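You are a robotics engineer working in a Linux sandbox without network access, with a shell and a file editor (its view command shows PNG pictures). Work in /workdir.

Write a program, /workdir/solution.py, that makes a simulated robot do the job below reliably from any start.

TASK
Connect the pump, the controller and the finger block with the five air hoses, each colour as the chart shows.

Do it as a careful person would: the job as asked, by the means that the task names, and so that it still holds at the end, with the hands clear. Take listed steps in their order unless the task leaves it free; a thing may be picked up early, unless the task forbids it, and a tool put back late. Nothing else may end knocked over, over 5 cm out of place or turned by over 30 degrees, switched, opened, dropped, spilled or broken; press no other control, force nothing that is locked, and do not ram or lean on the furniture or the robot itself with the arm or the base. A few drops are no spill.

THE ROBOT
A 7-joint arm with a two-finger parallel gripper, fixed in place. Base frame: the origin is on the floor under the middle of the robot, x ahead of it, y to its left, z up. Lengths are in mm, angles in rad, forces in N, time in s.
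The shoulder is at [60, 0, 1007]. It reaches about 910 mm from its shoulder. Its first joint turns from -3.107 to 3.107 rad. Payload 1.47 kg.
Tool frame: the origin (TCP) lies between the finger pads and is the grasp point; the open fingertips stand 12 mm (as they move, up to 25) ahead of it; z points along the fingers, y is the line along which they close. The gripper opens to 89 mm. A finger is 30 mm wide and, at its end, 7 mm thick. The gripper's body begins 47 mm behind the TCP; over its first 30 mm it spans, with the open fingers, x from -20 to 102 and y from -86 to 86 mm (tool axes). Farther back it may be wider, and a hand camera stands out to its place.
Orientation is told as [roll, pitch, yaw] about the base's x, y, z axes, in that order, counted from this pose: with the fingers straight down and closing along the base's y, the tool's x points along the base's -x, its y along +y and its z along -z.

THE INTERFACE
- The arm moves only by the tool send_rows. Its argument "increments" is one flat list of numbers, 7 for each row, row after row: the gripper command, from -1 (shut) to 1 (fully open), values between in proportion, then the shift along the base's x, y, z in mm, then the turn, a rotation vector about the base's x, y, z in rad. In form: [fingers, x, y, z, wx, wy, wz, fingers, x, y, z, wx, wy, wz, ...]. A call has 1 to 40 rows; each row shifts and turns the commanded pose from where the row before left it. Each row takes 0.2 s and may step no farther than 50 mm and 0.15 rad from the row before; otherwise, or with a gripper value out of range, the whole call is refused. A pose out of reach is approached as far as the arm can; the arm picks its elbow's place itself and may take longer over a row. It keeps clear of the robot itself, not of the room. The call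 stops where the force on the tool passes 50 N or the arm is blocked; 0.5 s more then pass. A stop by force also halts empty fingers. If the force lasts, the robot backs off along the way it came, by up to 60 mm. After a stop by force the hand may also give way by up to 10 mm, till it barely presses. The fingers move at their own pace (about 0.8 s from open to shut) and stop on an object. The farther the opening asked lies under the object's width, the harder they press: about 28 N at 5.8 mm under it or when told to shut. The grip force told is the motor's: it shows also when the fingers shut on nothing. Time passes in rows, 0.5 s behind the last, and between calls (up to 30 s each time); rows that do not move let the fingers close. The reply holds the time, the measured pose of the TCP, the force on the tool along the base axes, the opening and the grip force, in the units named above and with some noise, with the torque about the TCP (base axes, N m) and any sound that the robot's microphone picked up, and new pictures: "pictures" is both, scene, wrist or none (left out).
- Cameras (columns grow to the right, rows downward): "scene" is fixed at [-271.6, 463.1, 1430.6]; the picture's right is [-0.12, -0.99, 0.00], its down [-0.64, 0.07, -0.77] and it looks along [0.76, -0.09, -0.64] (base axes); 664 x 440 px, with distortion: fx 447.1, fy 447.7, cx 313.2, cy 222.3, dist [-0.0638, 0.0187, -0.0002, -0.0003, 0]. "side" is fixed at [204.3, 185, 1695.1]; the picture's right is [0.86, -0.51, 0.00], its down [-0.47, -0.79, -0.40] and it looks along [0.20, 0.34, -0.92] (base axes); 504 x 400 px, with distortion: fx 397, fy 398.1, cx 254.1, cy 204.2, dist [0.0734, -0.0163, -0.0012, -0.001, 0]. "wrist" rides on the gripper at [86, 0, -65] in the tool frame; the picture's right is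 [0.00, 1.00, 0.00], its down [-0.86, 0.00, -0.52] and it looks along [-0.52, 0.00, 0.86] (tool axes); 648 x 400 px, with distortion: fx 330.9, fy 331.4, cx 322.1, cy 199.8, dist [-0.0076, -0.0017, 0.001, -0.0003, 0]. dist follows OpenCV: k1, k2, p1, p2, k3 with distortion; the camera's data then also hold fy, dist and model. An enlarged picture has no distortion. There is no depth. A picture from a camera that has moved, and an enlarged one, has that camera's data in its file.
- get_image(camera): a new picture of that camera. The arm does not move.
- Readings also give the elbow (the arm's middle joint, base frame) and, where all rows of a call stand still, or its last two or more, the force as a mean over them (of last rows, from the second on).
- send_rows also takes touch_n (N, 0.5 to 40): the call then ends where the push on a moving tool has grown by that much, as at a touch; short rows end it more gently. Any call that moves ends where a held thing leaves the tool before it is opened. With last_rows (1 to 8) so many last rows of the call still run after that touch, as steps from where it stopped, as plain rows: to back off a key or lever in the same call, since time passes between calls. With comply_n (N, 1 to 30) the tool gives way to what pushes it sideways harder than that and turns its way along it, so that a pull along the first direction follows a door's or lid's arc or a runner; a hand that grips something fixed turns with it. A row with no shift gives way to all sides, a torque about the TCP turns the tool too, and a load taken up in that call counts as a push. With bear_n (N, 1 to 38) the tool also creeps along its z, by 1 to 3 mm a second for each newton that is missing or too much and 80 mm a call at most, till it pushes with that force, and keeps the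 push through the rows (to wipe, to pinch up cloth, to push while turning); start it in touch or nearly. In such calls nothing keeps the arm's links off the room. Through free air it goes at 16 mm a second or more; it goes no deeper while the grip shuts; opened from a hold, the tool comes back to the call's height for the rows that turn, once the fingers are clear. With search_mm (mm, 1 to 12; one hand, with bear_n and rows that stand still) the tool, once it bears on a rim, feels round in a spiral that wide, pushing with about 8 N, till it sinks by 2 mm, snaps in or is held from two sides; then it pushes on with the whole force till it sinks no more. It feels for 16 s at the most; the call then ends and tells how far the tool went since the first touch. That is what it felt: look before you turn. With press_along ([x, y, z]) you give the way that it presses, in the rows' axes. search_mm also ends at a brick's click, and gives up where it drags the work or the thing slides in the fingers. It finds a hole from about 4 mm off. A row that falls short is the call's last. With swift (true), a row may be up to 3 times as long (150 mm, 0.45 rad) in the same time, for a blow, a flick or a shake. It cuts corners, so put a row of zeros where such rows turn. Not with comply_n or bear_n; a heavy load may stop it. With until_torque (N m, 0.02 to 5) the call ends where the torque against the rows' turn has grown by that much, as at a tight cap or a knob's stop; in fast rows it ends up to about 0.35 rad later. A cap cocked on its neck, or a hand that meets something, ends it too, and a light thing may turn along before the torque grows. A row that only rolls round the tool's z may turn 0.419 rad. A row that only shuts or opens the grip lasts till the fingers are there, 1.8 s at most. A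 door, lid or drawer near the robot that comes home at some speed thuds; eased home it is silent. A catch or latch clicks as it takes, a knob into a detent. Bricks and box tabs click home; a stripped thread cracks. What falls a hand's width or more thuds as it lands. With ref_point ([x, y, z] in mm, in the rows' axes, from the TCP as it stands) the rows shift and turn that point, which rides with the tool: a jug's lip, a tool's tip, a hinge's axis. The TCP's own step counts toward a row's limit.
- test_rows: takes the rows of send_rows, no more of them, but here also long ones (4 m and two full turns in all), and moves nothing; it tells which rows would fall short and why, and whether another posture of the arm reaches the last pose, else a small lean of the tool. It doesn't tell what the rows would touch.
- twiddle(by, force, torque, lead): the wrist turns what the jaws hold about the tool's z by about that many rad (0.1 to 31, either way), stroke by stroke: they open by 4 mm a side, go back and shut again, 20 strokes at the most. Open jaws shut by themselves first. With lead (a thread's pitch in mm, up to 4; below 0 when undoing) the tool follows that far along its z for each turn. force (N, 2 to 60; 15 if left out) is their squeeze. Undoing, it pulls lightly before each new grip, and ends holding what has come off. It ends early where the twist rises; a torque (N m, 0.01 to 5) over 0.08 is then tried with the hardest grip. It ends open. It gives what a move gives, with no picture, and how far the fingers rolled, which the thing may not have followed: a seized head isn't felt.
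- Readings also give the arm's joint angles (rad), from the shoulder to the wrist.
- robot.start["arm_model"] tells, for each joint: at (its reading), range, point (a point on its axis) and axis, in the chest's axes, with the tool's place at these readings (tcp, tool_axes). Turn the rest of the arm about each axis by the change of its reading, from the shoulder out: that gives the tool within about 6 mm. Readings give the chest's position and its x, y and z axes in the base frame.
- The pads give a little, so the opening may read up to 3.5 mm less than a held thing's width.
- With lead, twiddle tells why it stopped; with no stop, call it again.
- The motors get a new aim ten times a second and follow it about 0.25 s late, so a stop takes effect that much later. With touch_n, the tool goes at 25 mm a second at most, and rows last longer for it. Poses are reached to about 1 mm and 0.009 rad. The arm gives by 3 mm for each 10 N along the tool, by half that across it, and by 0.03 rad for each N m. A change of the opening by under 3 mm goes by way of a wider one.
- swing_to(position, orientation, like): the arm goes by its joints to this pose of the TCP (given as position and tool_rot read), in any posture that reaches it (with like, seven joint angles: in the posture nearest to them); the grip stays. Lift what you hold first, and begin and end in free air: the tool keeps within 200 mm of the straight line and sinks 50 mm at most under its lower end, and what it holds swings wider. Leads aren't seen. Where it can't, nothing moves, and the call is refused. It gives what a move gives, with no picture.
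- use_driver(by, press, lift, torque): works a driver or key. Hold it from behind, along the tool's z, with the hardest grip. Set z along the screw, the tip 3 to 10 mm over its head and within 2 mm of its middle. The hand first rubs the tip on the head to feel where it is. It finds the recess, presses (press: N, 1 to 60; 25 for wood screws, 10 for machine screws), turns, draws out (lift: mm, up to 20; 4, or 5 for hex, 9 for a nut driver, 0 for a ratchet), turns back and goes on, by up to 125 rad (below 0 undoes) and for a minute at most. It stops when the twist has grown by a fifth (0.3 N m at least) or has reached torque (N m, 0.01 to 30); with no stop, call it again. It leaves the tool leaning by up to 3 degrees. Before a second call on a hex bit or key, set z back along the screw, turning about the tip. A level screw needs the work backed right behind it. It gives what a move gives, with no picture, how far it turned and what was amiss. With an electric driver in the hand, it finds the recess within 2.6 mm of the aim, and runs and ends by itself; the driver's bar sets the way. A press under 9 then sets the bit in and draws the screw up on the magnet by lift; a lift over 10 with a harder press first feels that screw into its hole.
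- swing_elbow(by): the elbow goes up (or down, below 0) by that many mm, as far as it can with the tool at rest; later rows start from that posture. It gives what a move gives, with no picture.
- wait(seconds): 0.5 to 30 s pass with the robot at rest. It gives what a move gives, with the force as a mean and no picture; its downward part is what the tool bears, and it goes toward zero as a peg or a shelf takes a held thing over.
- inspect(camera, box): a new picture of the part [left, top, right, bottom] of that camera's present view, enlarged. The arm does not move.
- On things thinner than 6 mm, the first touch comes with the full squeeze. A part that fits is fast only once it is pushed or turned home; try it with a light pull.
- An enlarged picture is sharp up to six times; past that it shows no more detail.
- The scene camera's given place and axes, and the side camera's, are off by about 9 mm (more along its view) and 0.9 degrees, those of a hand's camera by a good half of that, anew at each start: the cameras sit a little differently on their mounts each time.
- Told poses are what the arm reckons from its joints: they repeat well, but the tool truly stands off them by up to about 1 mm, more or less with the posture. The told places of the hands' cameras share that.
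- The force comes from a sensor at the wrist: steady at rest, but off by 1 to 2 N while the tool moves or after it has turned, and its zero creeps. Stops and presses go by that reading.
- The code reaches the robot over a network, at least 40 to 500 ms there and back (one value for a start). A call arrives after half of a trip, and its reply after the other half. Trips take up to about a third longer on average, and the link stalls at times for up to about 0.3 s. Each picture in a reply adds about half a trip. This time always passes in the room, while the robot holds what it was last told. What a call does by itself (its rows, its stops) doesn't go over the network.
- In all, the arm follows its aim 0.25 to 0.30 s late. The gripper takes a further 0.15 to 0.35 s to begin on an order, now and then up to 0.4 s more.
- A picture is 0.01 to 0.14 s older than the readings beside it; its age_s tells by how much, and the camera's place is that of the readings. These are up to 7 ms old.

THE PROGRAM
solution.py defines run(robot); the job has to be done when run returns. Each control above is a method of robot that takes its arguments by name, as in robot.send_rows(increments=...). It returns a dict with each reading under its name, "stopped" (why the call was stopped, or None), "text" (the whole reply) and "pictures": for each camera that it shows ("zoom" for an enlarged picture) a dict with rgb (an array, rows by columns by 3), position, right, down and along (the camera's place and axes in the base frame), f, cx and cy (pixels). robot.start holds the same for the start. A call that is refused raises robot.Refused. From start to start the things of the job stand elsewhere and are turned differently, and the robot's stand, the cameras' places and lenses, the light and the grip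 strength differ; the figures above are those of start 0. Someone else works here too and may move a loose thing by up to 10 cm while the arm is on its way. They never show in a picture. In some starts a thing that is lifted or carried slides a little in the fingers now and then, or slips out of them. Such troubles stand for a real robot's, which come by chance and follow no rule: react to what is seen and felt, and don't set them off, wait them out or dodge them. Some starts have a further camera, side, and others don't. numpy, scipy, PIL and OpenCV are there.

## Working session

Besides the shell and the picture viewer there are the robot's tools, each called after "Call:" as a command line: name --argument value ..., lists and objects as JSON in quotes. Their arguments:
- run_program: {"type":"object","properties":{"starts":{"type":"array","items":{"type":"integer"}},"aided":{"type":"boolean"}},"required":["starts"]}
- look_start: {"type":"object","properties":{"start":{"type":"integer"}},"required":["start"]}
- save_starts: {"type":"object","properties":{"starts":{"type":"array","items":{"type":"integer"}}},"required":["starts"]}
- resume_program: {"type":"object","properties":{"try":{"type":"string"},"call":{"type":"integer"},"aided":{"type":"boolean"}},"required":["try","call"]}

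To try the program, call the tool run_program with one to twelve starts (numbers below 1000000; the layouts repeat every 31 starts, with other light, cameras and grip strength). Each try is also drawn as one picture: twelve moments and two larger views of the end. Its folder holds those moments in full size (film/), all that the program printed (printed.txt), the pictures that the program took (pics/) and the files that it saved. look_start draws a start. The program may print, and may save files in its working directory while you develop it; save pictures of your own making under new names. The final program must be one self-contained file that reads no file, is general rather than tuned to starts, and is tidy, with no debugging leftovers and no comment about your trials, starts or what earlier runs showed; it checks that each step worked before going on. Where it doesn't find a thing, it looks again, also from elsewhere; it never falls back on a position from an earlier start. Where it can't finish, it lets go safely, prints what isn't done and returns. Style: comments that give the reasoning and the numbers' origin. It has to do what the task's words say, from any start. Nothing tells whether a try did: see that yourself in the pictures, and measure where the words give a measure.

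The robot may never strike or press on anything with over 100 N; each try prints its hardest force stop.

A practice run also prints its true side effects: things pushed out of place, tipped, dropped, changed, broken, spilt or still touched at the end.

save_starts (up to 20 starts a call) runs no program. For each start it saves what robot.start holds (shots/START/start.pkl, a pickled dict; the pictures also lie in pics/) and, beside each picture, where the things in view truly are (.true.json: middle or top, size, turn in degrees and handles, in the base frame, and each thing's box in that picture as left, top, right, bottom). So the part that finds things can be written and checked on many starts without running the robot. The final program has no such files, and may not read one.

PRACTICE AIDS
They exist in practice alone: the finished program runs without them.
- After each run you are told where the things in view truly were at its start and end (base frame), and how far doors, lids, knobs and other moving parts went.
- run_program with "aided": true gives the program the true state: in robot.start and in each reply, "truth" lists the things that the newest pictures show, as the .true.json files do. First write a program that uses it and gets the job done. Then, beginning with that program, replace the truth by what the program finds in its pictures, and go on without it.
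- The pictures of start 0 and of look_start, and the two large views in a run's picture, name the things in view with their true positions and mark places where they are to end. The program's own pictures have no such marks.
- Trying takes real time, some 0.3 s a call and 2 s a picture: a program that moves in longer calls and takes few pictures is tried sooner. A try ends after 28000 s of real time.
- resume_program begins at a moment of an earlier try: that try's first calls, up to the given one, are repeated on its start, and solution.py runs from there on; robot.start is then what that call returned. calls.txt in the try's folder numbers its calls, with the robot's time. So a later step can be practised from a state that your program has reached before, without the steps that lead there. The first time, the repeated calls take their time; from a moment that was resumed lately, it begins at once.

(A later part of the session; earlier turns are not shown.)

View /workdir/dev/v/b.png

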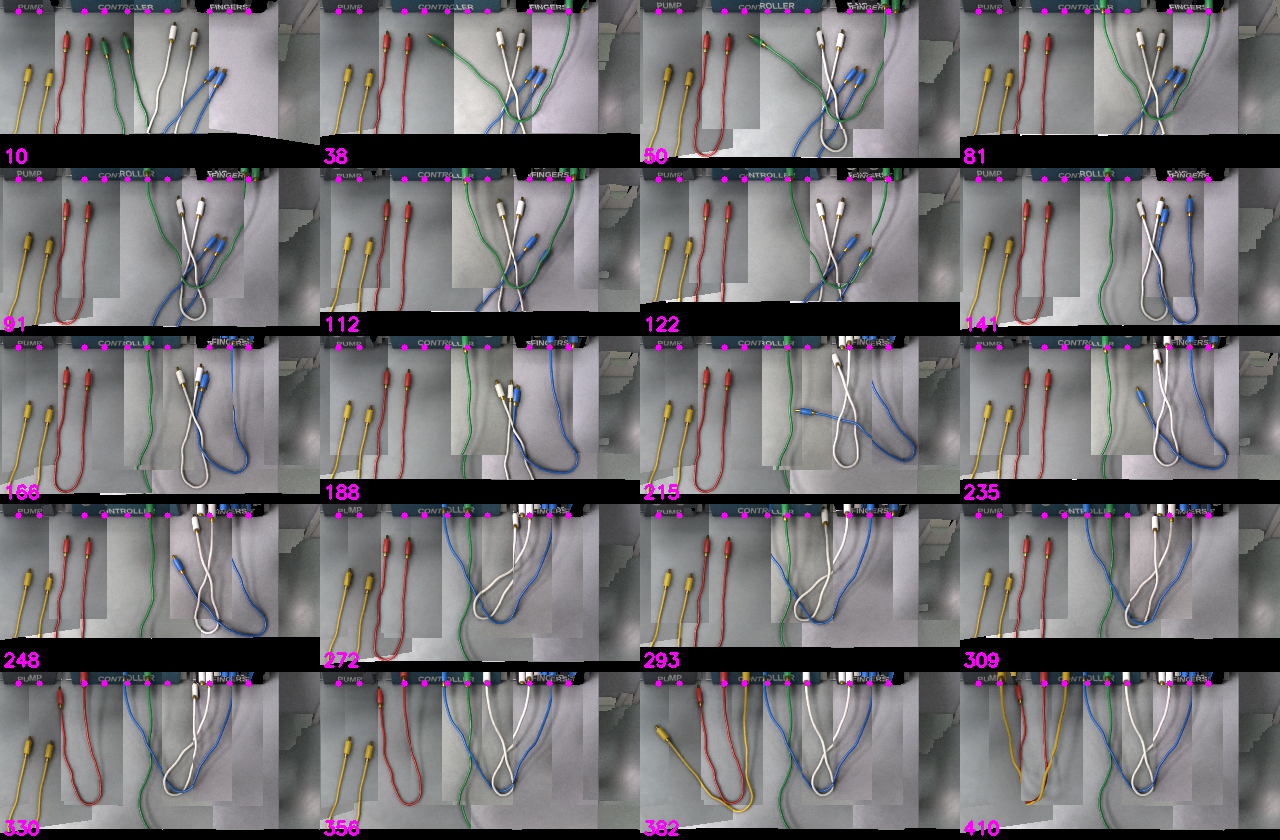

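View /workdir/runs/044_start240/film.png

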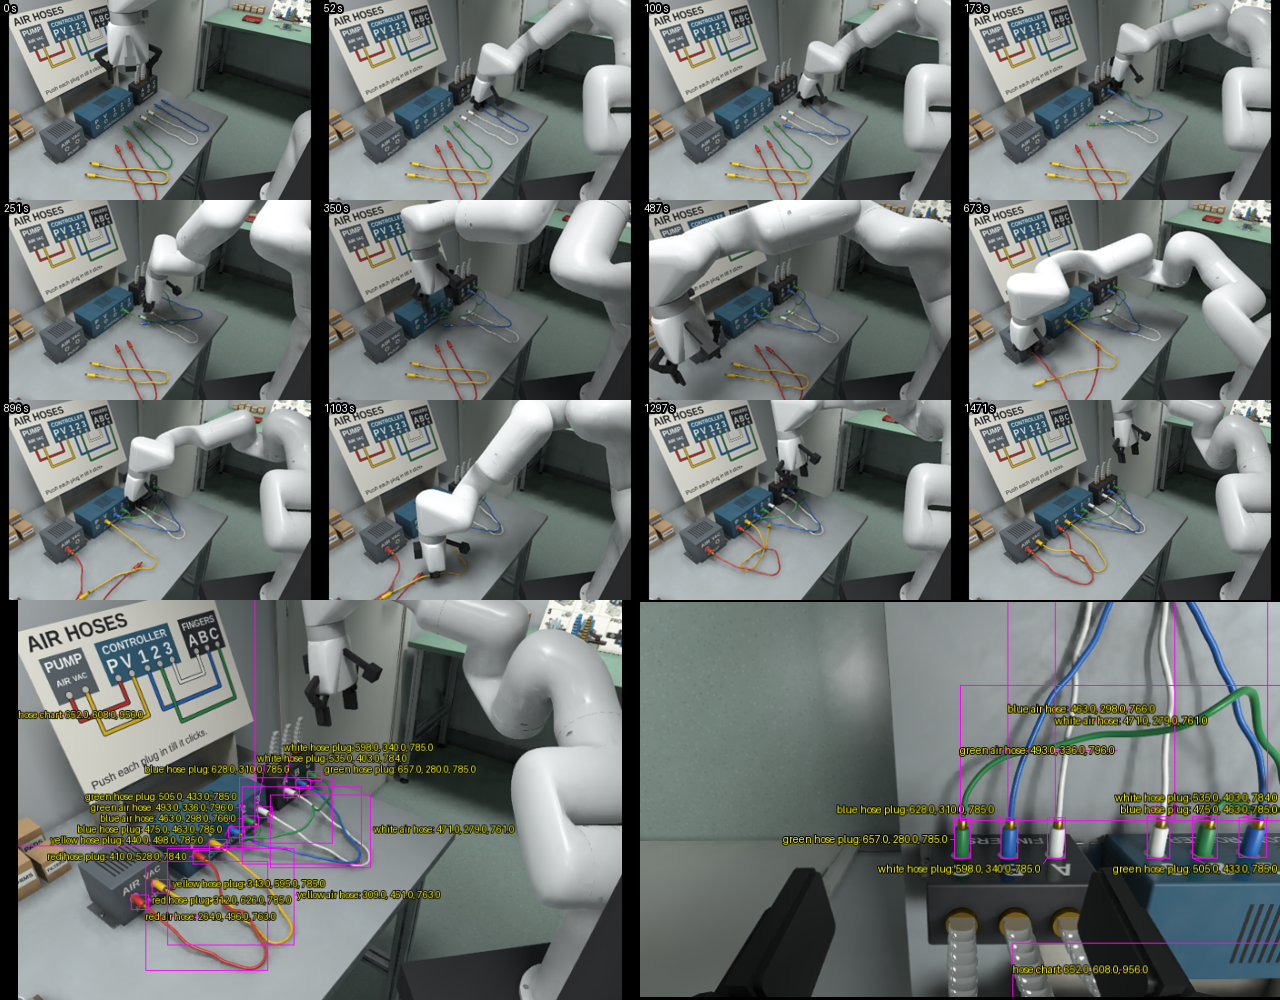

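```bash
cd /workdir; cmp solution.py dev/final_e.py && echo same; wc -l dev/src/*.py solution.py; cat dev/src/g_job.py
```

```text
same
   334 dev/src/a_base.py
   106 dev/src/b_ports.py
    56 dev/src/c_chart.py
   257 dev/src/d_plugs.py
   449 dev/src/e_grasp.py
    87 dev/src/f_hand.py
   483 dev/src/g_job.py
    57 dev/src/y_dev.py
  1746 solution.py
  3575 total


# ---------------------------------------------------------------- the job

CARRY_H = 80.0     # a carried plug's axis: the fingertips then pass 20 mm over the seated plugs
HOVER_H = 100.0    # the fingertips are then 25 mm over the seated plugs
AWKWARD = 1.0      # a grasp that costs more has a hose in its way
FREE_N = 2.0       # the force sensor is off by up to this much
STAND_OFF = 22.0   # a nozzle this far from its port leaves the port's ring in full view


class Job:
    """The steps of the work, and what is known of it so far."""

    def __init__(self, robot):
        self.arm = Arm(robot)
        self.calibration = self.bench = self.chart = None
        self.clicked = set()    # ports whose plugs clicked in and stood a pull
        self.failed = []        # grasps that did not work
        self.presses = collections.Counter()    # of each port: how often its plug was found standing out
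        self.moves = collections.Counter()    # of each colour: how often it was moved aside since the last click
        self.drags = collections.defaultdict(list)    # of each colour: its hose's drags since a plug of it went in
        self.leans = [LEAN] * len(COLOURS)    # of each colour: the hand's lean for the next grasp on its plugs
        self.hose_missed = False    # whether the last grasp on a hose failed

    # -------- moving and looking in the bench frame

    def in_base(self, place, axes):
        return self.bench.to_base(place), self.bench.axes @ axes

    def tool(self):
        """The tool's measured place and axes in the bench frame."""
        return self.bench.from_base(self.arm.place), self.bench.axes.T @ self.arm.axes

    def move(self, place, axes, via=(), **options):
        return self.arm.move(*self.in_base(place, axes), via=[self.in_base(*pose) for pose in via], **options)

    def shift(self, by, **options):
        return self.arm.move(self.arm.aim + self.bench.axes @ np.asarray(by, float), **options)

    def look_down(self, u, f):
        """A picture of the bench round (u, f) from 290 mm up, with the hand turned a little if that saves a swing."""
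        arm, end = self.arm, np.sign(self.arm.joints[6])
        poses = [arm.camera_pose(self.bench.to_base([u, f, 290]) - 105 * heading_vector(yaw), yaw, 0.2)
                 for yaw in self.bench.heading + end * np.array([0, 0.15, 0.3, 0.45])]
        pose = next((pose for pose in poses if arm.kinematics.posture(pose, end)[0] < 140), poses[0])
        arm.travel(pose, opening=FULL_OPEN, rest=1, picture=True)
        return arm.shot()

    def sights(self, shots):
        """Sort pictures by colour, after learning from the ports in them how the arm errs in these postures."""
        for shot in shots:
            self.calibration.add(shot, 12)
        self.calibration.fit()
        self.bench = self.calibration.bench
        self.arm.correct(self.calibration.errors)
        return [Sight(shot.view(self.arm.errors), self.bench) for shot in shots]

    # -------- finding the boxes and reading the chart

    def find_bench(self):
        """Sweep the hand camera over the bench till the row of ports shows, then measure it from five sides."""
        arm = self.arm
        for reach, azimuth in itertools.product((310, 220, 400), np.radians([45, 5, 25, 65, 85, -20, -45])):
            eye = arm.kinematics.shoulder + reach * heading_vector(azimuth) + 80 * UP
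            arm.travel(arm.camera_pose(eye, azimuth - 0.15, -0.1), opening=FULL_OPEN, rest=1, picture=True)
            rough = find_row(arm.shot().told)
            if rough is None:
                continue
            arm.free_height = rough.origin[2] + 200    # the soft fingers are 180 mm high
            self.calibration, good = Calibration(rough), 0
            # Turning the hand between the pictures tells the camera's seat apart from the ports' places.
            for eye, yaw, pitch, roll in (((100, -230, 230), 0.0, -0.3, 0.0), ((60, -170, 200), -0.55, 0.0, 0.0),
                                          ((250, -190, 220), -0.15, 0.0, 0.3), ((400, -170, 200), -0.35, -0.05, 0.0),
                                          ((300, -220, 200), -0.45, -0.45, 0.0)):
                arm.travel(arm.camera_pose(rough.to_base(eye), rough.heading + yaw, pitch, roll), rest=2, picture=True)
                good += self.calibration.add(arm.shot(), 25) >= 3
            if good >= 4:
                self.calibration.fit()
                if self.calibration.miss < 2:
                    self.bench = self.calibration.bench
                    return
        raise GiveUp("the row of ports was not found")

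    def find_chart(self):
        """The chart stands behind the controller."""
        for u, f, height, pitch in ((290, -230, 330, -0.9), (230, -230, 330, -0.95), (350, -200, 300, -1.0),
                                    (290, -150, 340, -0.8), (150, -230, 330, -0.9)):
            self.arm.travel(self.arm.camera_pose(self.bench.to_base([u, f, height]), self.bench.heading - 0.1, pitch),
                            rest=1, picture=True)
            self.chart = read_chart(self.arm.shot().told)
            if self.chart:
                return
        raise GiveUp("the chart could not be read")

    def survey(self, again=0):
        """Look along the whole row; when looking again, from other places. Gives the scene and the filled ports."""
        stops = np.linspace(-10, 490, 4) if not again else np.linspace(-120, 540, 6) + 25 * (again % 3 - 1)
        if self.tool()[0][0] > stops.mean():
            stops = stops[::-1]
        # Looks that also differ across the row tell the height of hoses that run along it.
        across = ((-100, -60), (-150, -90), (-70, -120))[again % 3] if again else (-100,)
        sights = self.sights([self.look_down(u, f) for u, f in zip(stops, itertools.cycle(across))])
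        depths = {port: depth_in_port(sights, self.chart[port], port) for port in range(10)}
        depths = {port: depth for port, depth in depths.items() if depth is not None}
        return Scene(sights, self.chart, depths), depths

    # -------- gripping and letting go

    def port_pose(self, port, depth):
        """The tool's pose for a plug held as planned, with its nozzle so deep in a port."""
        lying = Grasp(np.array([PORT_U[port], depth - NOZZLE[1], BARREL[2]]), plug_axes(0.0), LEAN, GRIP_AT, 0, 22)
        return lying.place + (PORT_H - BARREL[2]) * UP, lying.axes

    def route(self, grasp, onward):
        """The poses over a grasp, at it and onward, in the base frame."""
        poses = (np.r_[grasp.place[:2], HOVER_H], grasp.axes), (grasp.place, grasp.axes), *onward
        return [self.in_base(*pose) for pose in poses]

    def in_reach(self, grasps, onward):
        """The first of the grasps from which the wrist can turn on to the onward poses, if it is not much worse."""
        return next((grasp for grasp in grasps if grasp.cost < grasps[0].cost + 0.7
                     and self.arm.kinematics.best_end(self.route(grasp, onward), self.arm.joints)), None)

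    def hover(self, grasp, onward):
        """Go over a grasp, in a posture that also reaches the onward poses. Gives the view from there, or None."""
        over = np.r_[grasp.place[:2], HOVER_H]
        if self.arm.prepare(self.route(grasp, onward)) and self.move(
                over, grasp.axes, via=[(over + 40 * UP, grasp.axes)], opening=grasp.opening, rest=2, picture=True):
            return self.sights([self.arm.shot()])[0]
        log("no hover")
        return None

    def grip(self, grasp, width, spare=0.0):
        """Go down from over a grasp and shut the fingers. True if they hold this width, or up to spare more."""
        if grasp.run_up:
            log("comb", grasp.run_up)
            self.move(np.r_[grasp.entry[:2], HOVER_H], grasp.axes)
        if not self.move(grasp.entry + 10 * UP, grasp.axes, step=5, touch_n=8):
            log("blocked on the way down", self.tool()[0].round(1))
            return False
        if grasp.run_up and not (self.move(grasp.entry + UP, grasp.axes, step=2, touch_n=3)
                                 and self.move(grasp.place + UP, grasp.axes, step=3, touch_n=6)):
            log("comb blocked", (self.tool()[0] - grasp.place).round(1), self.arm.force)
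            return False
        # Feel for the bench: that sets the fingertips' height better than the pictures do.
        touched = not self.move(grasp.place - 3.5 * (grasp.tip_height < 2) * UP, grasp.axes, step=1.2, touch_n=3)
        short = self.tool()[0][2] - grasp.place[2]
        log("down: touched", touched, "short %.1f bite %.1f" % (short, grasp.bite), (self.tool()[0] - grasp.place).round(1))
        if touched and short > max(grasp.bite - 1.5, 1.5):    # they stand on something
            return False
        if touched:
            self.shift((0.8 + 0.1 * max(grasp.opening - 26, 0)) * UP)    # fingers grow longer as they shut
        self.arm.move(opening=0, rest=2)
        log("width", self.arm.width)
        return -1.6 < self.arm.width - width < 1.0 + spare    # the pads give a little

    def pick(self, plug, grasp, onward):
        """Grip a plug by its barrel, if it still lies where it was seen."""
        sight = self.hover(grasp, onward)
        if sight:
            seen = fit_plug(plug, [sight], [sight.layers(plug.colour)], height_known=True)
            log("hover", (seen.middle - plug.middle).round(1), round(seen.heading - plug.heading, 2), "score %.2f %.2f" % (plug.score, seen.score))
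            # A bare bench scores -1, a white plug in the hand's shade about -0.3. The fingers have 2 to 6 mm to spare.
            if (seen.score > -0.45 and np.linalg.norm(seen.middle - plug.middle) < 4
                    and abs(wrap(seen.heading - plug.heading)) < 0.15 and self.grip(grasp, 2 * BARREL[2])):
                return True
        self.failed.append(grasp)
        self.withdraw(grasp.opening)
        return False

    def carry(self, place, axes):
        """Lift the held plug over the others, draw it back from the boxes, and take it to a pose."""
        here, here_axes = self.tool()
        height = self.port_pose(0, 0)[0][2] + CARRY_H - PORT_H
        clear = np.array([here[0], min(here[1], -55), height])
        over = np.r_[place[:2], height], axes
        way = [(np.r_[here[:2], height], here_axes), (clear, here_axes), over, over]    # twice, or the corner is cut
        return self.move(place, axes, via=way, step=25, rest=3)

    def lay_down(self, spot):
        """Lay the held plug on the bench."""
        pose = Grasp(spot.middle, spot.axes, LEAN, GRIP_AT, 0, 22)
        self.carry(pose.place + 45 * UP, pose.axes)
        if not self.slipped():
            self.shift((pose.place[2] + 1.5 - self.tool()[0][2]) * UP, step=3, touch_n=3)
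        self.withdraw(22)

    def withdraw(self, opening):
        """Open a little, and rise till the fingertips are over everything and no hose clings to them."""
        arm = self.arm
        if arm.opening != opening:
            arm.move(opening=opening, rest=1)
        feel = {"touch_n": 8} if np.linalg.norm(arm.force) > FREE_N else {}
        self.shift(max(125 - self.tool()[0][2], 0) * UP, step=20, **feel)
        for _ in range(6):
            place, pull = self.tool()[0], self.bench.axes.T @ arm.force
            if np.linalg.norm(pull) < FREE_N and (place[2] > 115 or not arm.reply["stopped"]):
                break
            log("caught", place.round(), pull.round(1))
            # A taut hose slips off once the hand has given way to it; but keep off the soft fingers.
            way = 20 * pull * [1, 1, 0] / max(np.hypot(*pull[:2]), FREE_N)
            way[1] = min(way[1], max(-20 - place[1], 0))
            self.shift(way, step=5, touch_n=4)
            if np.linalg.norm(arm.force) < 12:
                self.shift(max(125 - place[2], 12) * UP, step=5, touch_n=6)

    def holding(self):
        """Whether the fingers stand on a plug's barrel."""
        return abs(self.arm.width - 2 * BARREL[2]) < 2

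    def slipped(self):
        """Whether the plug that was gripped has left the fingers. The next survey finds it again."""
        if not self.holding():
            print("A plug slipped out of the fingers and has to be picked up again.")
        return not self.holding()

    # -------- plugging in

    def settle(self, place, axes):
        """Go to a pose, and take out what the joints' friction leaves of the way across the port."""
        self.move(place, axes, rest=2)
        for _ in range(2):
            miss = (place - self.tool()[0]) * [1, 0, 1]
            if np.linalg.norm(miss) < 0.5:
                break
            self.shift(0.8 * miss, rest=2)

    def depth(self, tip):
        """How deep a point of the tool's frame stands in the boxes."""
        place, axes = self.tool()
        return (place + axes @ tip)[1]

    def push_home(self, tip):
        """Push the held plug on till it clicks, then try it with a light pull. Without the click it is only jammed."""
        arm = self.arm
        arm.heard = ""
        for force in (13, 18):    # the catch takes about 10 N, and the arm gives 0.4 mm for each N
            self.shift([0, SEATED_DEPTH + 1 + 0.4 * force - self.depth(tip), 0], step=1.5, touch_n=force)
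            log("push: depth %.1f" % self.depth(tip), (self.bench.axes.T @ arm.force).round(1), arm.heard.split(), bool(arm.reply["stopped"]))
            if "snap" in arm.heard or not self.holding():
                break
        if "snap" not in arm.heard or not self.holding():
            return False
        home = self.depth(tip)
        place, axes = self.tool()
        self.move(place - [0, 2, 0], axes, step=1.2, rest=3)
        log("pull %.1f N, back %.1f" % (arm.force @ self.bench.axes[:, 1], home - self.depth(tip)))
        fast = home - self.depth(tip) < 1.5
        self.move(*self.tool())
        return fast

    def plug_in(self, port, held, held_axes):
        """Put the held plug into a port. held and held_axes are its expected pose in the tool frame."""
        grip_lean = self.leans[self.chart[port]]
        # After a miss, aim a little aside; the height is what the picture tells least well.
        for aside in ((0, 0, 0), (0, 0, 1.5), (0, 0, -1.5), (1.3, 0, 0), (-1.3, 0, 0)):
            if not self.holding():
                return False
            place, axes = self.tool()
            view = self.arm.zoom(self.bench.to_base(place + axes @ held + [0, 4, 3]), 3.2)
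            view = view.seen_from(self.bench.origin, self.bench.axes)
            middle, plug, match = find_held_plug(view, place + axes @ held, axes @ held_axes)
            mouth, port_match = find_port(view, port)
            log("held", (plug.T @ (middle - place - axes @ held)).round(2), (plug.T @ turn_between(axes @ held_axes, plug)).round(3), "%.2f" % match, "port", (mouth - [PORT_U[port], 0, PORT_H]).round(2), "%.2f" % port_match)
            keep("zoom", view=view, held=place + axes @ held, axes=axes @ held_axes, port=port, tool=(place, axes))
            held, held_axes = axes.T @ (middle - place), axes.T @ plug
            tip = held + NOZZLE[1] * held_axes[:, 0]
            level = np.arcsin(-held_axes[2, 0])    # the lean at which the plug is level
            upright = plug_axes(0.0) @ tool_axes(0, np.clip(level, MOST_LEAN, LEAST_LEAN), 0)
            fingers_short = (upright @ (tip - [-15, 0, FINGER_REACH]))[1] - SEATED_DEPTH
            if match >= 0.45:    # should it have to be gripped anew, its hose will tilt it in the same way
                self.leans[self.chart[port]] = np.clip(grip_lean + LEAN - level, MOST_LEAN, LEAST_LEAN)
            if match < 0.45 or fingers_short < 0.5 or not MOST_LEAN - 0.05 < level < LEAST_LEAN + 0.08:
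                log("slid", level, fingers_short)
                return False    # it has slid too far in the fingers
            if port_match < 0.5:    # a hose hides the ring, but the other ports fix the row to 1 mm
                mouth = PORTS[port]
            goal = mouth + aside - upright @ tip
            self.settle(goal - [0, 3.5, 0], upright)
            self.shift([0, 9, 0], step=0.9, touch_n=5)    # this ends on the port's face, or inside at its catch
            log("aligned", "[]", "level %.2f" % level, "touch", (self.tool()[0] + self.tool()[1] @ tip - mouth).round(1), (self.bench.axes.T @ self.arm.force).round(1))
            if self.depth(tip) > 1.5 and self.push_home(tip):
                return True
            if not self.move(goal - [0, STAND_OFF, 0], upright, step=4, touch_n=15):
                return False    # it sticks in the port, where the next survey finds it
            self.arm.move(rest=2)
        return False

    # -------- the steps to choose from

    def connect(self, scene, plug, grasps, port):
        """Pick a plug up and put it into a port."""
        log("== %s %.0f -> %s" % (COLOURS[plug.colour], plug.middle[0], PORT_NAMES[port]))
        onward = [self.port_pose(port, -STAND_OFF), self.port_pose(port, SEATED_DEPTH)]
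        grasp = self.in_reach(grasps, onward)
        if not grasp:    # in front of its port its hose will point it the right way
            return self.park(scene, plug, grasps, near=np.array([PORT_U[port], -50, 0]))
        if self.pick(plug, grasp, onward):
            self.deliver(scene, plug, port, lambda: self.carry(*onward[0]))

    def deliver(self, scene, plug, port, bring):
        """Bring the plug that has just been gripped to its port and put it in, or else lay it down."""
        place, axes = self.tool()
        held = axes.T @ (plug.middle - place) * [1, 0, 1]
        lean = np.arcsin(-axes[:, 2] @ plug.axis)
        if bring() and self.plug_in(port, held, tool_axes(0, lean, 0).T):
            self.clicked.add(port)
            self.moves.clear()
            self.drags[plug.colour].clear()
            self.leans[plug.colour] = LEAN
        elif not self.slipped() and self.depth(held) < -NOZZLE[1] - 5:
            return self.lay_down(parking_place(scene, plug, self.chart, (), near=self.tool()[0]))
        self.withdraw(22)

    def grip_in_port(self, port, depth):
        """Grip a plug that sits so deep in its port. Gives the plug, or None."""
        depth = min(depth, SEATED_DEPTH)
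        droop = 0.2 * (1 - depth / SEATED_DEPTH)    # its hose weighs it down as far as the hole's play allows
        middle = PORTS[port] + (depth - NOZZLE[1]) * plug_axes(0.0, droop)[:, 0]
        plug = Plug(self.chart[port], middle, 0.0, droop)
        grasp = Grasp(plug.middle, plug.axes, LEAN, GRIP_AT, 0, 22)
        if self.hover(grasp, []) and self.grip(grasp, 2 * BARREL[2]):
            return plug
        self.withdraw(22)
        return None

    def replug(self, scene, port, depth):
        """Draw out a plug that is in its port but has not clicked, and put it in anew: pushing would jam it."""
        log("== replug", PORT_NAMES[port], depth)

        def draw_out():
            # Friction alone holds a plug against 4 to 9 N; one that stands 12 N has clicked in unheard.
            if self.shift([0, -depth - 4, 0], step=1.2, touch_n=12):
                return self.move(*self.port_pose(port, -STAND_OFF), step=8, rest=2)
            if self.holding():
                self.clicked.add(port)
            return False

        plug = self.grip_in_port(port, depth)
        if plug:
            self.deliver(scene, plug, port, draw_out)

    def all_home(self):
        """Look at each plug closely, as a tug on its hose may have drawn it out a little, and press such ones home."""
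        gaps = {}
        for port in range(10)[::-1 if self.tool()[0][0] > PORT_U.mean() else 1]:
            self.look_down(PORT_U[port], -40)
            view = self.arm.zoom(self.bench.to_base(Plug.seated(0, port).middle), 6)
            gaps[port] = find_gap(view.seen_from(self.bench.origin, self.bench.axes), port)
            keep("gap", view=view.seen_from(self.bench.origin, self.bench.axes), port=port)
        short = [port for port, gap in gaps.items() if gap > 0.5]    # the picture tells it to about 0.5 mm
        for port in short:
            log("== press", PORT_NAMES[port], gaps[port])
            self.presses[port] += 1
            if gaps[port] > 2.2 or self.presses[port] > 2:    # the catch has let go, or it jams
                self.clicked.discard(port)
            elif self.grip_in_port(port, SEATED_DEPTH - gaps[port]):
                self.shift([0, gaps[port] + 6, 0], step=1.2, touch_n=13)
                self.withdraw(22)
        if any(self.presses[port] > 4 for port in short):
            raise GiveUp("a plug does not go all the way in")
        return not short

    def park(self, scene, plug, grasps, coming=(), near=None):
        """Move a plug to where it will be easier to get at, turned towards the boxes as far as the wrist allows."""
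        for heading in np.array([0, 0.3, 0.6, 1.0]) * plug.heading:
            spot = parking_place(scene, plug, self.chart, coming, heading, near)
            pose = Grasp(spot.middle, spot.axes, LEAN, GRIP_AT, 0, 22)
            onward = [(pose.place, pose.axes), (np.r_[pose.place[:2], HOVER_H], pose.axes)]
            grasp = self.in_reach(grasps, onward)
            if grasp:
                break
        log("== park %s %.0f ->" % (COLOURS[plug.colour], plug.middle[0]), spot.middle.round(), round(heading, 2))
        self.moves[plug.colour] += 1
        if self.pick(plug, grasp or grasps[0], onward):
            self.lay_down(spot)

    def drag(self, scene, plugs, coming=(), worth=np.inf):
        """Draw one of these plugs clear by its hose. False if there is no way that costs less than it is worth."""
        drags = [(*best_drag(scene, plug, self.chart, coming, self.failed, self.drags[plug.colour]), plug.colour)
                 for plug in plugs]
        drags = [drag for drag in drags if drag[0] < worth]
        if not drags:
            return False
        _, grasp, shift, colour = min(drags, key=lambda drag: drag[0])
        log("== drag %s by" % COLOURS[colour], shift.round(), "at", grasp.target.round(), "cost %.2f" % min(d[0] for d in drags))
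        sight = self.hover(grasp, [(grasp.place + shift, grasp.axes)])
        stretch = grasp.target + np.outer(np.linspace(-8, 8, 5), grasp.axes[:, 0] * [1, 1, 0])
        still_there = sight and sight.view.sample(sight.colours, stretch)[:, colour].mean() > 0.3
        # If hoses lie so close that one could not be gripped alone, drawing two together at least stirs them.
        self.hose_missed = not (still_there and self.grip(grasp, 2 * HOSE_RADIUS, 2 * HOSE_RADIUS * self.hose_missed))
        if not self.hose_missed:
            self.moves[colour] += 1
            self.drags[colour].append(shift)
            self.shift(DRAG_LIFT * UP, step=8)
            self.shift(shift, step=3.5, touch_n=5)
            self.shift((5 - DRAG_LIFT - grasp.tip_height) * UP, step=3, touch_n=3)
        else:
            self.failed.append(grasp)
        self.withdraw(13)
        return True

    def act(self, scene):
        """Do the one thing that brings the job on best."""
        grasps = {plug: barrel_grasps(scene, plug, self.failed, self.leans[plug.colour]) for plug in scene.loose}
        costs = {plug: found[0].cost if found else np.inf for plug, found in grasps.items()}
        log(" ".join("%s%.0f,%.0f,%.0f°%s:%.2f" % (COLOURS[p.colour][0], *p.middle[:2], np.degrees(p.heading), "^%.0f" % p.middle[2] if p.middle[2] > 9 else "", g) for p, g in costs.items()))
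        keep("draw", scene=scene, grasps=[g[0] for g in grasps.values() if g])

        # Free the plugs that no other step would free, before more hoses come to lie over them.
        stuck = [plug for plug in scene.loose if costs[plug] > AWKWARD
                 and (costs[plug] == np.inf or any(covering(plug, port) > 0.3 for port in self.clicked))
                 and not any(crowds(other, plug) and costs[other] <= AWKWARD for other in scene.loose)]
        # One that its seated partner presses along the boxes only gets harder to reach.
        wedged = [plug for plug in stuck
                  if along_boxes(plug) and any(other.colour == plug.colour for other in scene.seated)]
        if self.drag(scene, stuck, worth=1.3) or self.drag(scene, wedged, worth=3.0):
            return
        first_cost = [min(costs[plug], 5) + 0.3 * max(self.moves[plug.colour] - 1, 0) for plug in scene.loose]
        plug, port = plan_order(scene, self.chart, self.clicked, first_cost)
        # Pushing past a hose is worth a try where a drag would be still more awkward.
        if costs[plug] > AWKWARD and self.drag(scene, [plug], worth=costs[plug] + 1.5) or not grasps[plug]:
            return
        for other in scene.loose:
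            if other is not plug and covering(other, port) > 0.6 and self.moves[other.colour] < 2:
                if costs[other] <= AWKWARD:
                    return self.park(scene, other, grasps[other], [port])
                if not crowds(plug, other) and self.drag(scene, [other], [port], worth=2.0):
                    return
        self.connect(scene, plug, grasps[plug], port)

    def work(self):
        """Look, do one step, and look again, till all ten plugs have clicked and show in their ports."""
        self.find_bench()
        self.find_chart()
        keep("cal", bench=self.bench, seen=self.calibration.seen, chart=self.chart)
        fruitless = 0    # looks since the last plug went in
        for _ in range(160):
            scene, depths = self.survey(fruitless)
            missing = 10 - len(scene.loose) - len(depths)
            log("in ports", " ".join("%s:%.1f" % (PORT_NAMES[p], d) for p, d in depths.items()), "MISSING %d" % missing if missing else "")
            keep("scene", scene=scene, missing=missing, errors=self.arm.errors)
            # A plug that does not show in its port has come out, if its colour has one plug too many otherwise.
            count = collections.Counter([plug.colour for plug in scene.loose]
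                                        + [self.chart[port] for port in {*depths, *self.clicked}])
            self.clicked = {port for port in self.clicked if port in depths or count[self.chart[port]] <= 2}
            done, unsure = len(self.clicked), [port for port in depths if port not in self.clicked]
            if unsure:
                self.replug(scene, unsure[0], depths[unsure[0]])
            elif len(depths) == 10:
                if self.all_home():
                    return
            elif not missing:
                self.act(scene)
            elif fruitless:    # a look from other places has not found it either
                unseen = {self.chart[port] for port in self.clicked - set(depths)}
                lost = [end for end in scene.lost_ends() if end.colour not in unseen]
                # What lies loose may be what hides it, so go on with that in between.
                if (fruitless % 2 == 0 or not self.drag(scene, lost)) and scene.loose:
                    self.act(scene)
            fruitless = 0 if len(self.clicked) > done else fruitless + 1
            if fruitless > 36:
                break
            del scene    # it takes much memory, which the next one needs
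        raise GiveUp("no way was found to get the remaining plugs in")

    def clear_hand(self):
        """Let go of whatever is held, and rise over the boxes."""
        if self.bench is not None:
            self.withdraw(max(self.arm.opening, 22))
            self.shift(max(220 - self.tool()[0][2], 0) * UP)


def run(robot):
    job = Job(robot)
    try:
        job.work()
        print("All ten plugs are in their ports.")
    except (GiveUp, robot.Refused) as reason:
        left = [PORT_NAMES[port] for port in range(10) if port not in job.clicked]
        print(f"Not done: {reason}. Ports not connected: {', '.join(left) or 'none'}.")
    job.clear_hand()
```

```bash
cd /workdir; cat dev/src/d_plugs.py
```

```text
# ---------------------------------------------------------------- the plugs, as seen from above

# A plug's parts along its axis, counted from its middle: (rear end, front end, radius). The lengths are
# from enlarged pictures, the radii from the gripper's opening on them.
NOZZLE, BARREL, COLLAR = (12.5, 22.5, 3.0), (-14.5, 12.5, 6.5), (-22.5, -14.5, 4.0)
HOSE_RADIUS = 2.5
SEATED_DEPTH = 10.0    # the whole nozzle goes in
PLUG_MATCH = 0.25      # between a shaded plug's match with its pattern (0.4) and a bare hose's (0.1)


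def plug_axes(heading, rise=0.0, roll=0.0):
    """Columns: towards the nozzle, to the left, up."""
    return Rotation.from_euler("xyz", [roll, -rise, heading + np.pi / 2]).as_matrix()


class Plug:
    """A plug's pose in the bench frame. Its heading is 0 when it points at the boxes; rise lifts the nozzle."""

    def __init__(self, colour, middle, heading=0.0, rise=0.0, score=0.0):
        self.colour, self.middle, self.score = colour, np.array(middle, float), score
        self.heading, self.rise = heading, rise
        self.axes = plug_axes(heading, rise)
        self.axis = self.axes[:, 0]

    @staticmethod
    def seated(colour, port):
        return Plug(colour, [PORT_U[port], SEATED_DEPTH - NOZZLE[1], PORT_H])

    @staticmethod
    def ending(colour, end, before):
        """The plug of a hose that runs from before to end."""
        way = unit((end - before) * [1, 1, 0])
        return Plug(colour, end - COLLAR[0] * way, np.arctan2(-way[0], way[1]))

    def along(self, distances):
        return self.middle + np.multiply.outer(distances, self.axis)

    def distance(self, points):
        """How far points are from the plug's surface."""
        offset = points - self.middle
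        s = offset @ self.axis
        radial = np.linalg.norm(offset - s[..., None] * self.axis, axis=-1)
        return np.min([np.hypot(np.maximum(radial - radius, 0), np.maximum(np.maximum(rear - s, s - front), 0))
                       for rear, front, radius in (NOZZLE, BARREL, COLLAR)], axis=0)


class Sight:
    """A picture of the bench, in the bench frame, sorted into the five colours."""

    def __init__(self, view, bench):
        self.view = view = view.seen_from(bench.origin, bench.axes)
        rows, columns = view.rgb.shape[:2]
        ground = view.on_level(np.mgrid[:columns:8, :rows:8].T.reshape(-1, 2), 0)
        on_bench = (ground[:, 1] < 0) & (np.abs(ground[:, 0] - PORT_U.mean()) < 320)
        grey = np.median(view.rgb[::8, ::8].reshape(-1, 3)[on_bench | ~on_bench.any()], axis=0)
        balanced = cv2.GaussianBlur((view.rgb / np.maximum(grey, 1)).astype(np.float32), (0, 0), 0.6)
        colours = colour_maps(balanced)
        coloured = colours.max(2)

        # The boxes and the black fingers hide the bench.
        face = np.r_[np.linspace([-40, 2, 0], [PORT_U[-1] + 40, 2, 0], 12),
                     np.linspace([PORT_U[-1] + 40, 2, BOX_H], [-40, 2, BOX_H], 12)]
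        black = ((balanced.max(2) < 0.4) & (coloured < 0.5)).astype(np.float32)
        self.unhidden = 1 - cv2.morphologyEx(black, cv2.MORPH_OPEN, np.ones((15, 15)))
        self.open = cv2.fillPoly(self.unhidden.copy(), [view.project(face).astype(np.int32)], 0)

        # White is what is lighter than the bench around it, however unevenly that is lit. The
        # bench's light is a mean over about 18 mm that gives outliers less and less weight.
        light = balanced.min(2)
        small, plain = (cv2.resize(x, None, fx=0.25, fy=0.25, interpolation=cv2.INTER_AREA)
                        for x in (light, self.open * (coloured < 0.3)))
        blur, weight = 0.25 * 18 * view.focal[0] / view.place[2], plain
        for _ in range(4):
            around = cv2.GaussianBlur(small * weight, (0, 0), blur) / (cv2.GaussianBlur(weight, (0, 0), blur) + 1e-6)
            weight = plain / (1 + ((small / (around + 1e-3) - 1) / 0.05) ** 2)
        white = np.clip((light / (cv2.resize(around, (columns, rows)) + 1e-3) - 1.04) / 0.14, 0, 1) * (1 - coloured)
        self.colours = np.dstack([colours, white]).astype(np.float32)

    def outline(self, plug, margin):
        """A mask of the pixels that a plug covers."""
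        mask = np.zeros(self.open.shape, np.uint8)
        ring = np.array([plug.axes @ [0, np.cos(a), np.sin(a)] for a in np.arange(12) * np.pi / 6])
        for rear, front, radius in (NOZZLE, BARREL, COLLAR):
            rims = plug.along([rear - margin, front + margin])[:, None] + (radius + margin) * ring
            cv2.fillConvexPoly(mask, cv2.convexHull(self.view.project(rims.reshape(-1, 3)).round().astype(np.int32)), 1)
        return mask > 0

    def unexplained(self, known):
        """The pixels that show the bench's surroundings, and none of the known plugs."""
        counts = self.open.copy()
        for plug in known:
            counts[self.outline(plug, 1.0)] = 0
        return counts

    def layers(self, colour, known=()):
        """What tells of one colour's plugs: that colour, brass, and whether the pixel counts.

        Pixels that a known plug explains count no longer, and those of another colour's hose count little.
        """
        others = np.max([self.colours[..., other] for other in range(4) if other not in (colour, YELLOW)], axis=0)
        counts = self.unexplained(known) * (1 - 0.7 * cv2.dilate(others, np.ones((2, 2))))
        return np.dstack([self.colours[..., colour] * counts, self.colours[..., YELLOW] * counts, counts])


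def plug_pattern(s, y, slant, colour):
    """How a plug looks at points s (along) and y (across) of the plane through its axis that faces the camera.

    slant is the cotangent of the angle between its axis and the way to the camera. The result weighs
    the layers of a Sight so that a perfect match sums up to 1 and a bare bench to less than 0.
    """
    def covers(rear, front, radius):
        bulge = abs(slant) * np.sqrt(np.maximum(radius ** 2 - y ** 2, 0))
        return (np.abs(y) < radius) & (s > rear - bulge) & (s < front + bulge)

    barrel, nozzle, collar = covers(*BARREL), covers(*NOZZLE), covers(*COLLAR)
    hose = covers(COLLAR[0] - 16, COLLAR[0], HOSE_RADIUS) & ~collar
    nozzle, collar = nozzle & (~barrel | (slant > 0)), collar & (~barrel | (slant < 0))
    body = barrel & ~nozzle & ~collar
    around = (np.abs(y) < BARREL[2] + 3) & (s > COLLAR[0] - 12) & (s < NOZZLE[1] + 4) & ~(body | hose | nozzle | collar)
    around = around + 2.0 * ((np.abs(y) < HOSE_RADIUS) & (s > NOZZLE[1] + 3))
    # The hose tells front from rear; the nozzle lies in the shade, and white flanks are as dark as the bench.
    own = body * (1.0 - 0.8 * (colour == WHITE) * (np.abs(y) > 4.5)) + 1.5 * hose * (1.0 - 0.8 * (np.abs(y) > 1.5))
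    brass = 2.0 * collar + 0.8 * nozzle
    # Neighbours may lie close by, so colour outside the plug counts only half against it.
    if colour == YELLOW:
        own, brass = own + (brass > 0), np.zeros_like(brass)
    weights = np.stack([2 * own - around - (brass > 0),
                        2 * brass - (colour != YELLOW) * (0.5 * around + own),
                        -own - brass], -1)
    return (weights / (own + brass).sum()).astype(np.float32)


def outlying(u):
    """What a match loses for lying far beside the pump, where plugs seldom get and other things stand."""
    return 0.002 * np.maximum(-100 - u, 0)


def fit_plug(plug, sights, layers, height_known=False):
    """Climb from a rough pose to the one that matches the pictures best."""
    s, y = (grid.ravel() for grid in np.mgrid[-40:36:1.0, -9:9.1:1.0])
    seeing = []
    for sight, layer in zip(sights, layers):
        sight_line = unit(sight.view.place - plug.middle)
        seen = sight.view.sample(layer, plug.along(np.linspace(-20, 20, 9)))[:, 2].mean()
        if (seen > 0.3 and sight_line[2] > 0.55 and abs(sight_line @ plug.axis) < 0.93
                and sight.view.shows(plug.along([-30, 15])).all()):
            slant = sight_line @ plug.axis / np.linalg.norm(np.cross(sight_line, plug.axis))
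            seeing.append((sight.view, layer, sight_line, plug_pattern(s, y, slant, plug.colour)))
    if not seeing:
        return Plug(plug.colour, plug.middle, plug.heading, plug.rise, -1.0)

    def match(pose):
        axis = heading_vector(pose[3] + np.pi / 2, pose[4])
        sums = sum((view.sample(layer, pose[:3] + np.outer(s, axis) + np.outer(y, unit(np.cross(axis, line))))
                    * weights).sum(0) for view, layer, line, weights in seeing)
        share = sums.sum() / max(0.1 * len(seeing) - 0.9 * sums[2], 0.9)    # of what could be seen
        # Unless the pictures say otherwise, it lies low and as steep as supposed. Its hose cannot run into the boxes.
        return (share - 0.002 * (pose[2] - BARREL[2]) - (pose[4] - plug.rise) ** 2
                - 0.03 * max(pose[1] - 38 * axis[1], 0) - outlying(pose[0]))

    pose = np.r_[plug.middle, plug.heading, plug.rise]
    stereo = len(seeing) > 1 and not height_known
    line = np.mean([line / line[2] for _, _, line, _ in seeing], axis=0)
    if not stereo and not height_known:    # one picture tells no height
        pose[:3] -= line * (pose[2] - BARREL[2] - 13 * abs(plug.rise))
    best = match(pose)
    for size in (2.0, 1.0, 0.5, 0.25):
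        for _ in range(8):
            axis, before = heading_vector(pose[3] + np.pi / 2), best
            moves = [np.r_[axis, 0, 0], np.r_[np.cross(axis, UP), 0, 0], np.r_[0, 0, 0, 0.06, 0]]
            if stereo:
                moves += [np.r_[line, 0, 0], np.r_[0, 0, 0, 0, 0.06]]
            for move, sign in itertools.product(moves, (size, -size)):
                moved = pose + sign * move
                moved[2] = max(moved[2], BARREL[2] + 13 * abs(moved[4]))    # the barrel's lower end is on the bench
                score = match(moved)
                if score > best:
                    pose, best = moved, score
            if best == before:
                break
    return Plug(plug.colour, pose[:3], wrap(pose[3]), pose[4], best)


def depth_in_port(sights, colour, port):
    """How deep a plug of this colour sits in a port, or None if none does."""
    s, y = (grid.ravel() for grid in np.mgrid[-34:8:1.0, -9:9.1:1.0])    # the front end may be hidden
    depths, scores = np.arange(0, SEATED_DEPTH + 3.1, 0.5), []
    plug = Plug.seated(colour, port)
    for sight in sights:
        line = unit(sight.view.place - plug.middle)
        if line[2] > 0.55 and sight.view.sample(sight.unhidden, plug.along(np.arange(-30, 6, 3))).mean() > 0.8:
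            layer = np.dstack([sight.colours[..., colour], sight.colours[..., YELLOW], np.ones_like(sight.open)])
            weights = plug_pattern(s, y, line[1] / np.hypot(line[0], line[2]), colour)
            points = plug.along(np.add.outer(depths - SEATED_DEPTH, s)) + np.outer(y, unit(np.cross(plug.axis, line)))
            scores.append((sight.view.sample(layer * sight.unhidden[..., None], points) * weights).sum((1, 2)))
    scores = np.median(scores, axis=0) if scores else -np.ones(1)
    # An empty port scores under -0.6, a plug that is half hidden by a hose over -0.25.
    return depths[scores.argmax()] if scores.max() > -0.42 else None


def find_plugs(sights, colour, count, known, region):
    """Up to so many loose plugs of a colour within a region (u and f from, to), the best match first."""
    cell, half = 2.0, 18
    u, f = np.meshgrid(np.arange(*region[:2], cell), np.arange(*region[2:], cell))
    x, y = np.meshgrid(*[np.arange(-half, half + 1) * cell] * 2)
    headings = np.arange(-np.pi, np.pi, np.pi / 12)
    patterns = [plug_pattern(y * np.cos(a) - x * np.sin(a), x * np.cos(a) + y * np.sin(a), 0.3, colour)
                for a in headings]
    found, least = [], PLUG_MATCH + 0.2 * (colour == YELLOW)    # two strands of yellow hose look much like a plug

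    def plan_at(height, layers):
        """The pictures' layers, laid out on a level plane."""
        plan = sum(sight.view.sample(layer, np.dstack([u, f, np.full_like(u, height)]))
                   for sight, layer in zip(sights, layers))
        return plan / np.maximum(plan[..., 2:], 1)

    def best_of(rough, layers):
        """Fit all, and the best once more if it has tilted, as it then looks different."""
        best, start = max(((fit_plug(plug, sights, layers), plug) for plug in rough), key=lambda pair: pair[0].score)
        return fit_plug(best, sights, layers) if start.rise or abs(best.rise) > 0.1 else best

    def lying(heights, layers):
        """Fit the three best places of a level plug's pattern, and the best of them also end for end."""
        rough = []
        for height in heights:
            plan = cv2.copyMakeBorder(plan_at(height, layers), *[half] * 4, cv2.BORDER_CONSTANT)
            for heading, pattern in zip(headings, patterns):
                _, score, _, (column, row) = cv2.minMaxLoc(cv2.matchTemplate(plan, pattern, cv2.TM_CCORR) - outlying(u))
                rough.append(Plug(colour, [u[row, column], f[row, column], height], heading, 0.0, score))
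        tried = []
        for plug in sorted(rough, key=lambda plug: -plug.score):
            if len(tried) < 3 and all(np.linalg.norm(plug.along(15) - other.along(15)) > 14 for other in tried):
                tried.append(plug)
        best = best_of(tried, layers)
        turned = best_of([Plug(colour, best.along(BARREL[0] + BARREL[1]), best.heading + np.pi)], layers)
        return max(best, turned, key=lambda plug: plug.score)

    def standing(height, layers):
        """A steep plug looks different from each side, but it is the thickest patch of its colour."""
        thickness = gaussian_filter(plan_at(height, layers)[..., 0], 4 / cell) - 3 * outlying(u)
        row, column = np.unravel_index(thickness.argmax(), u.shape)
        middle = [u[row, column], f[row, column], height]
        return best_of([Plug(colour, middle, heading, -np.arcsin(height / 25)) for heading in headings[::3]], layers)

    while len(found) < count:
        layers = [sight.layers(colour, [*known, *found]) for sight in sights]
        best = lying((7.0, 16.0), layers)    # on the bench, or on top of another plug
        if best.score < least + 0.15:
            # Among the hoses of seated plugs it may be caught high up, or hang with its nozzle on the bench.
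            best = max(best, lying((26.0, 37.0, 48.0, 59.0), layers), standing(12.0, layers), standing(18.0, layers),
                       key=lambda plug: plug.score - 0.1 * abs(plug.rise))
        if best.score < least:
            break
        found.append(best)
    return found
```

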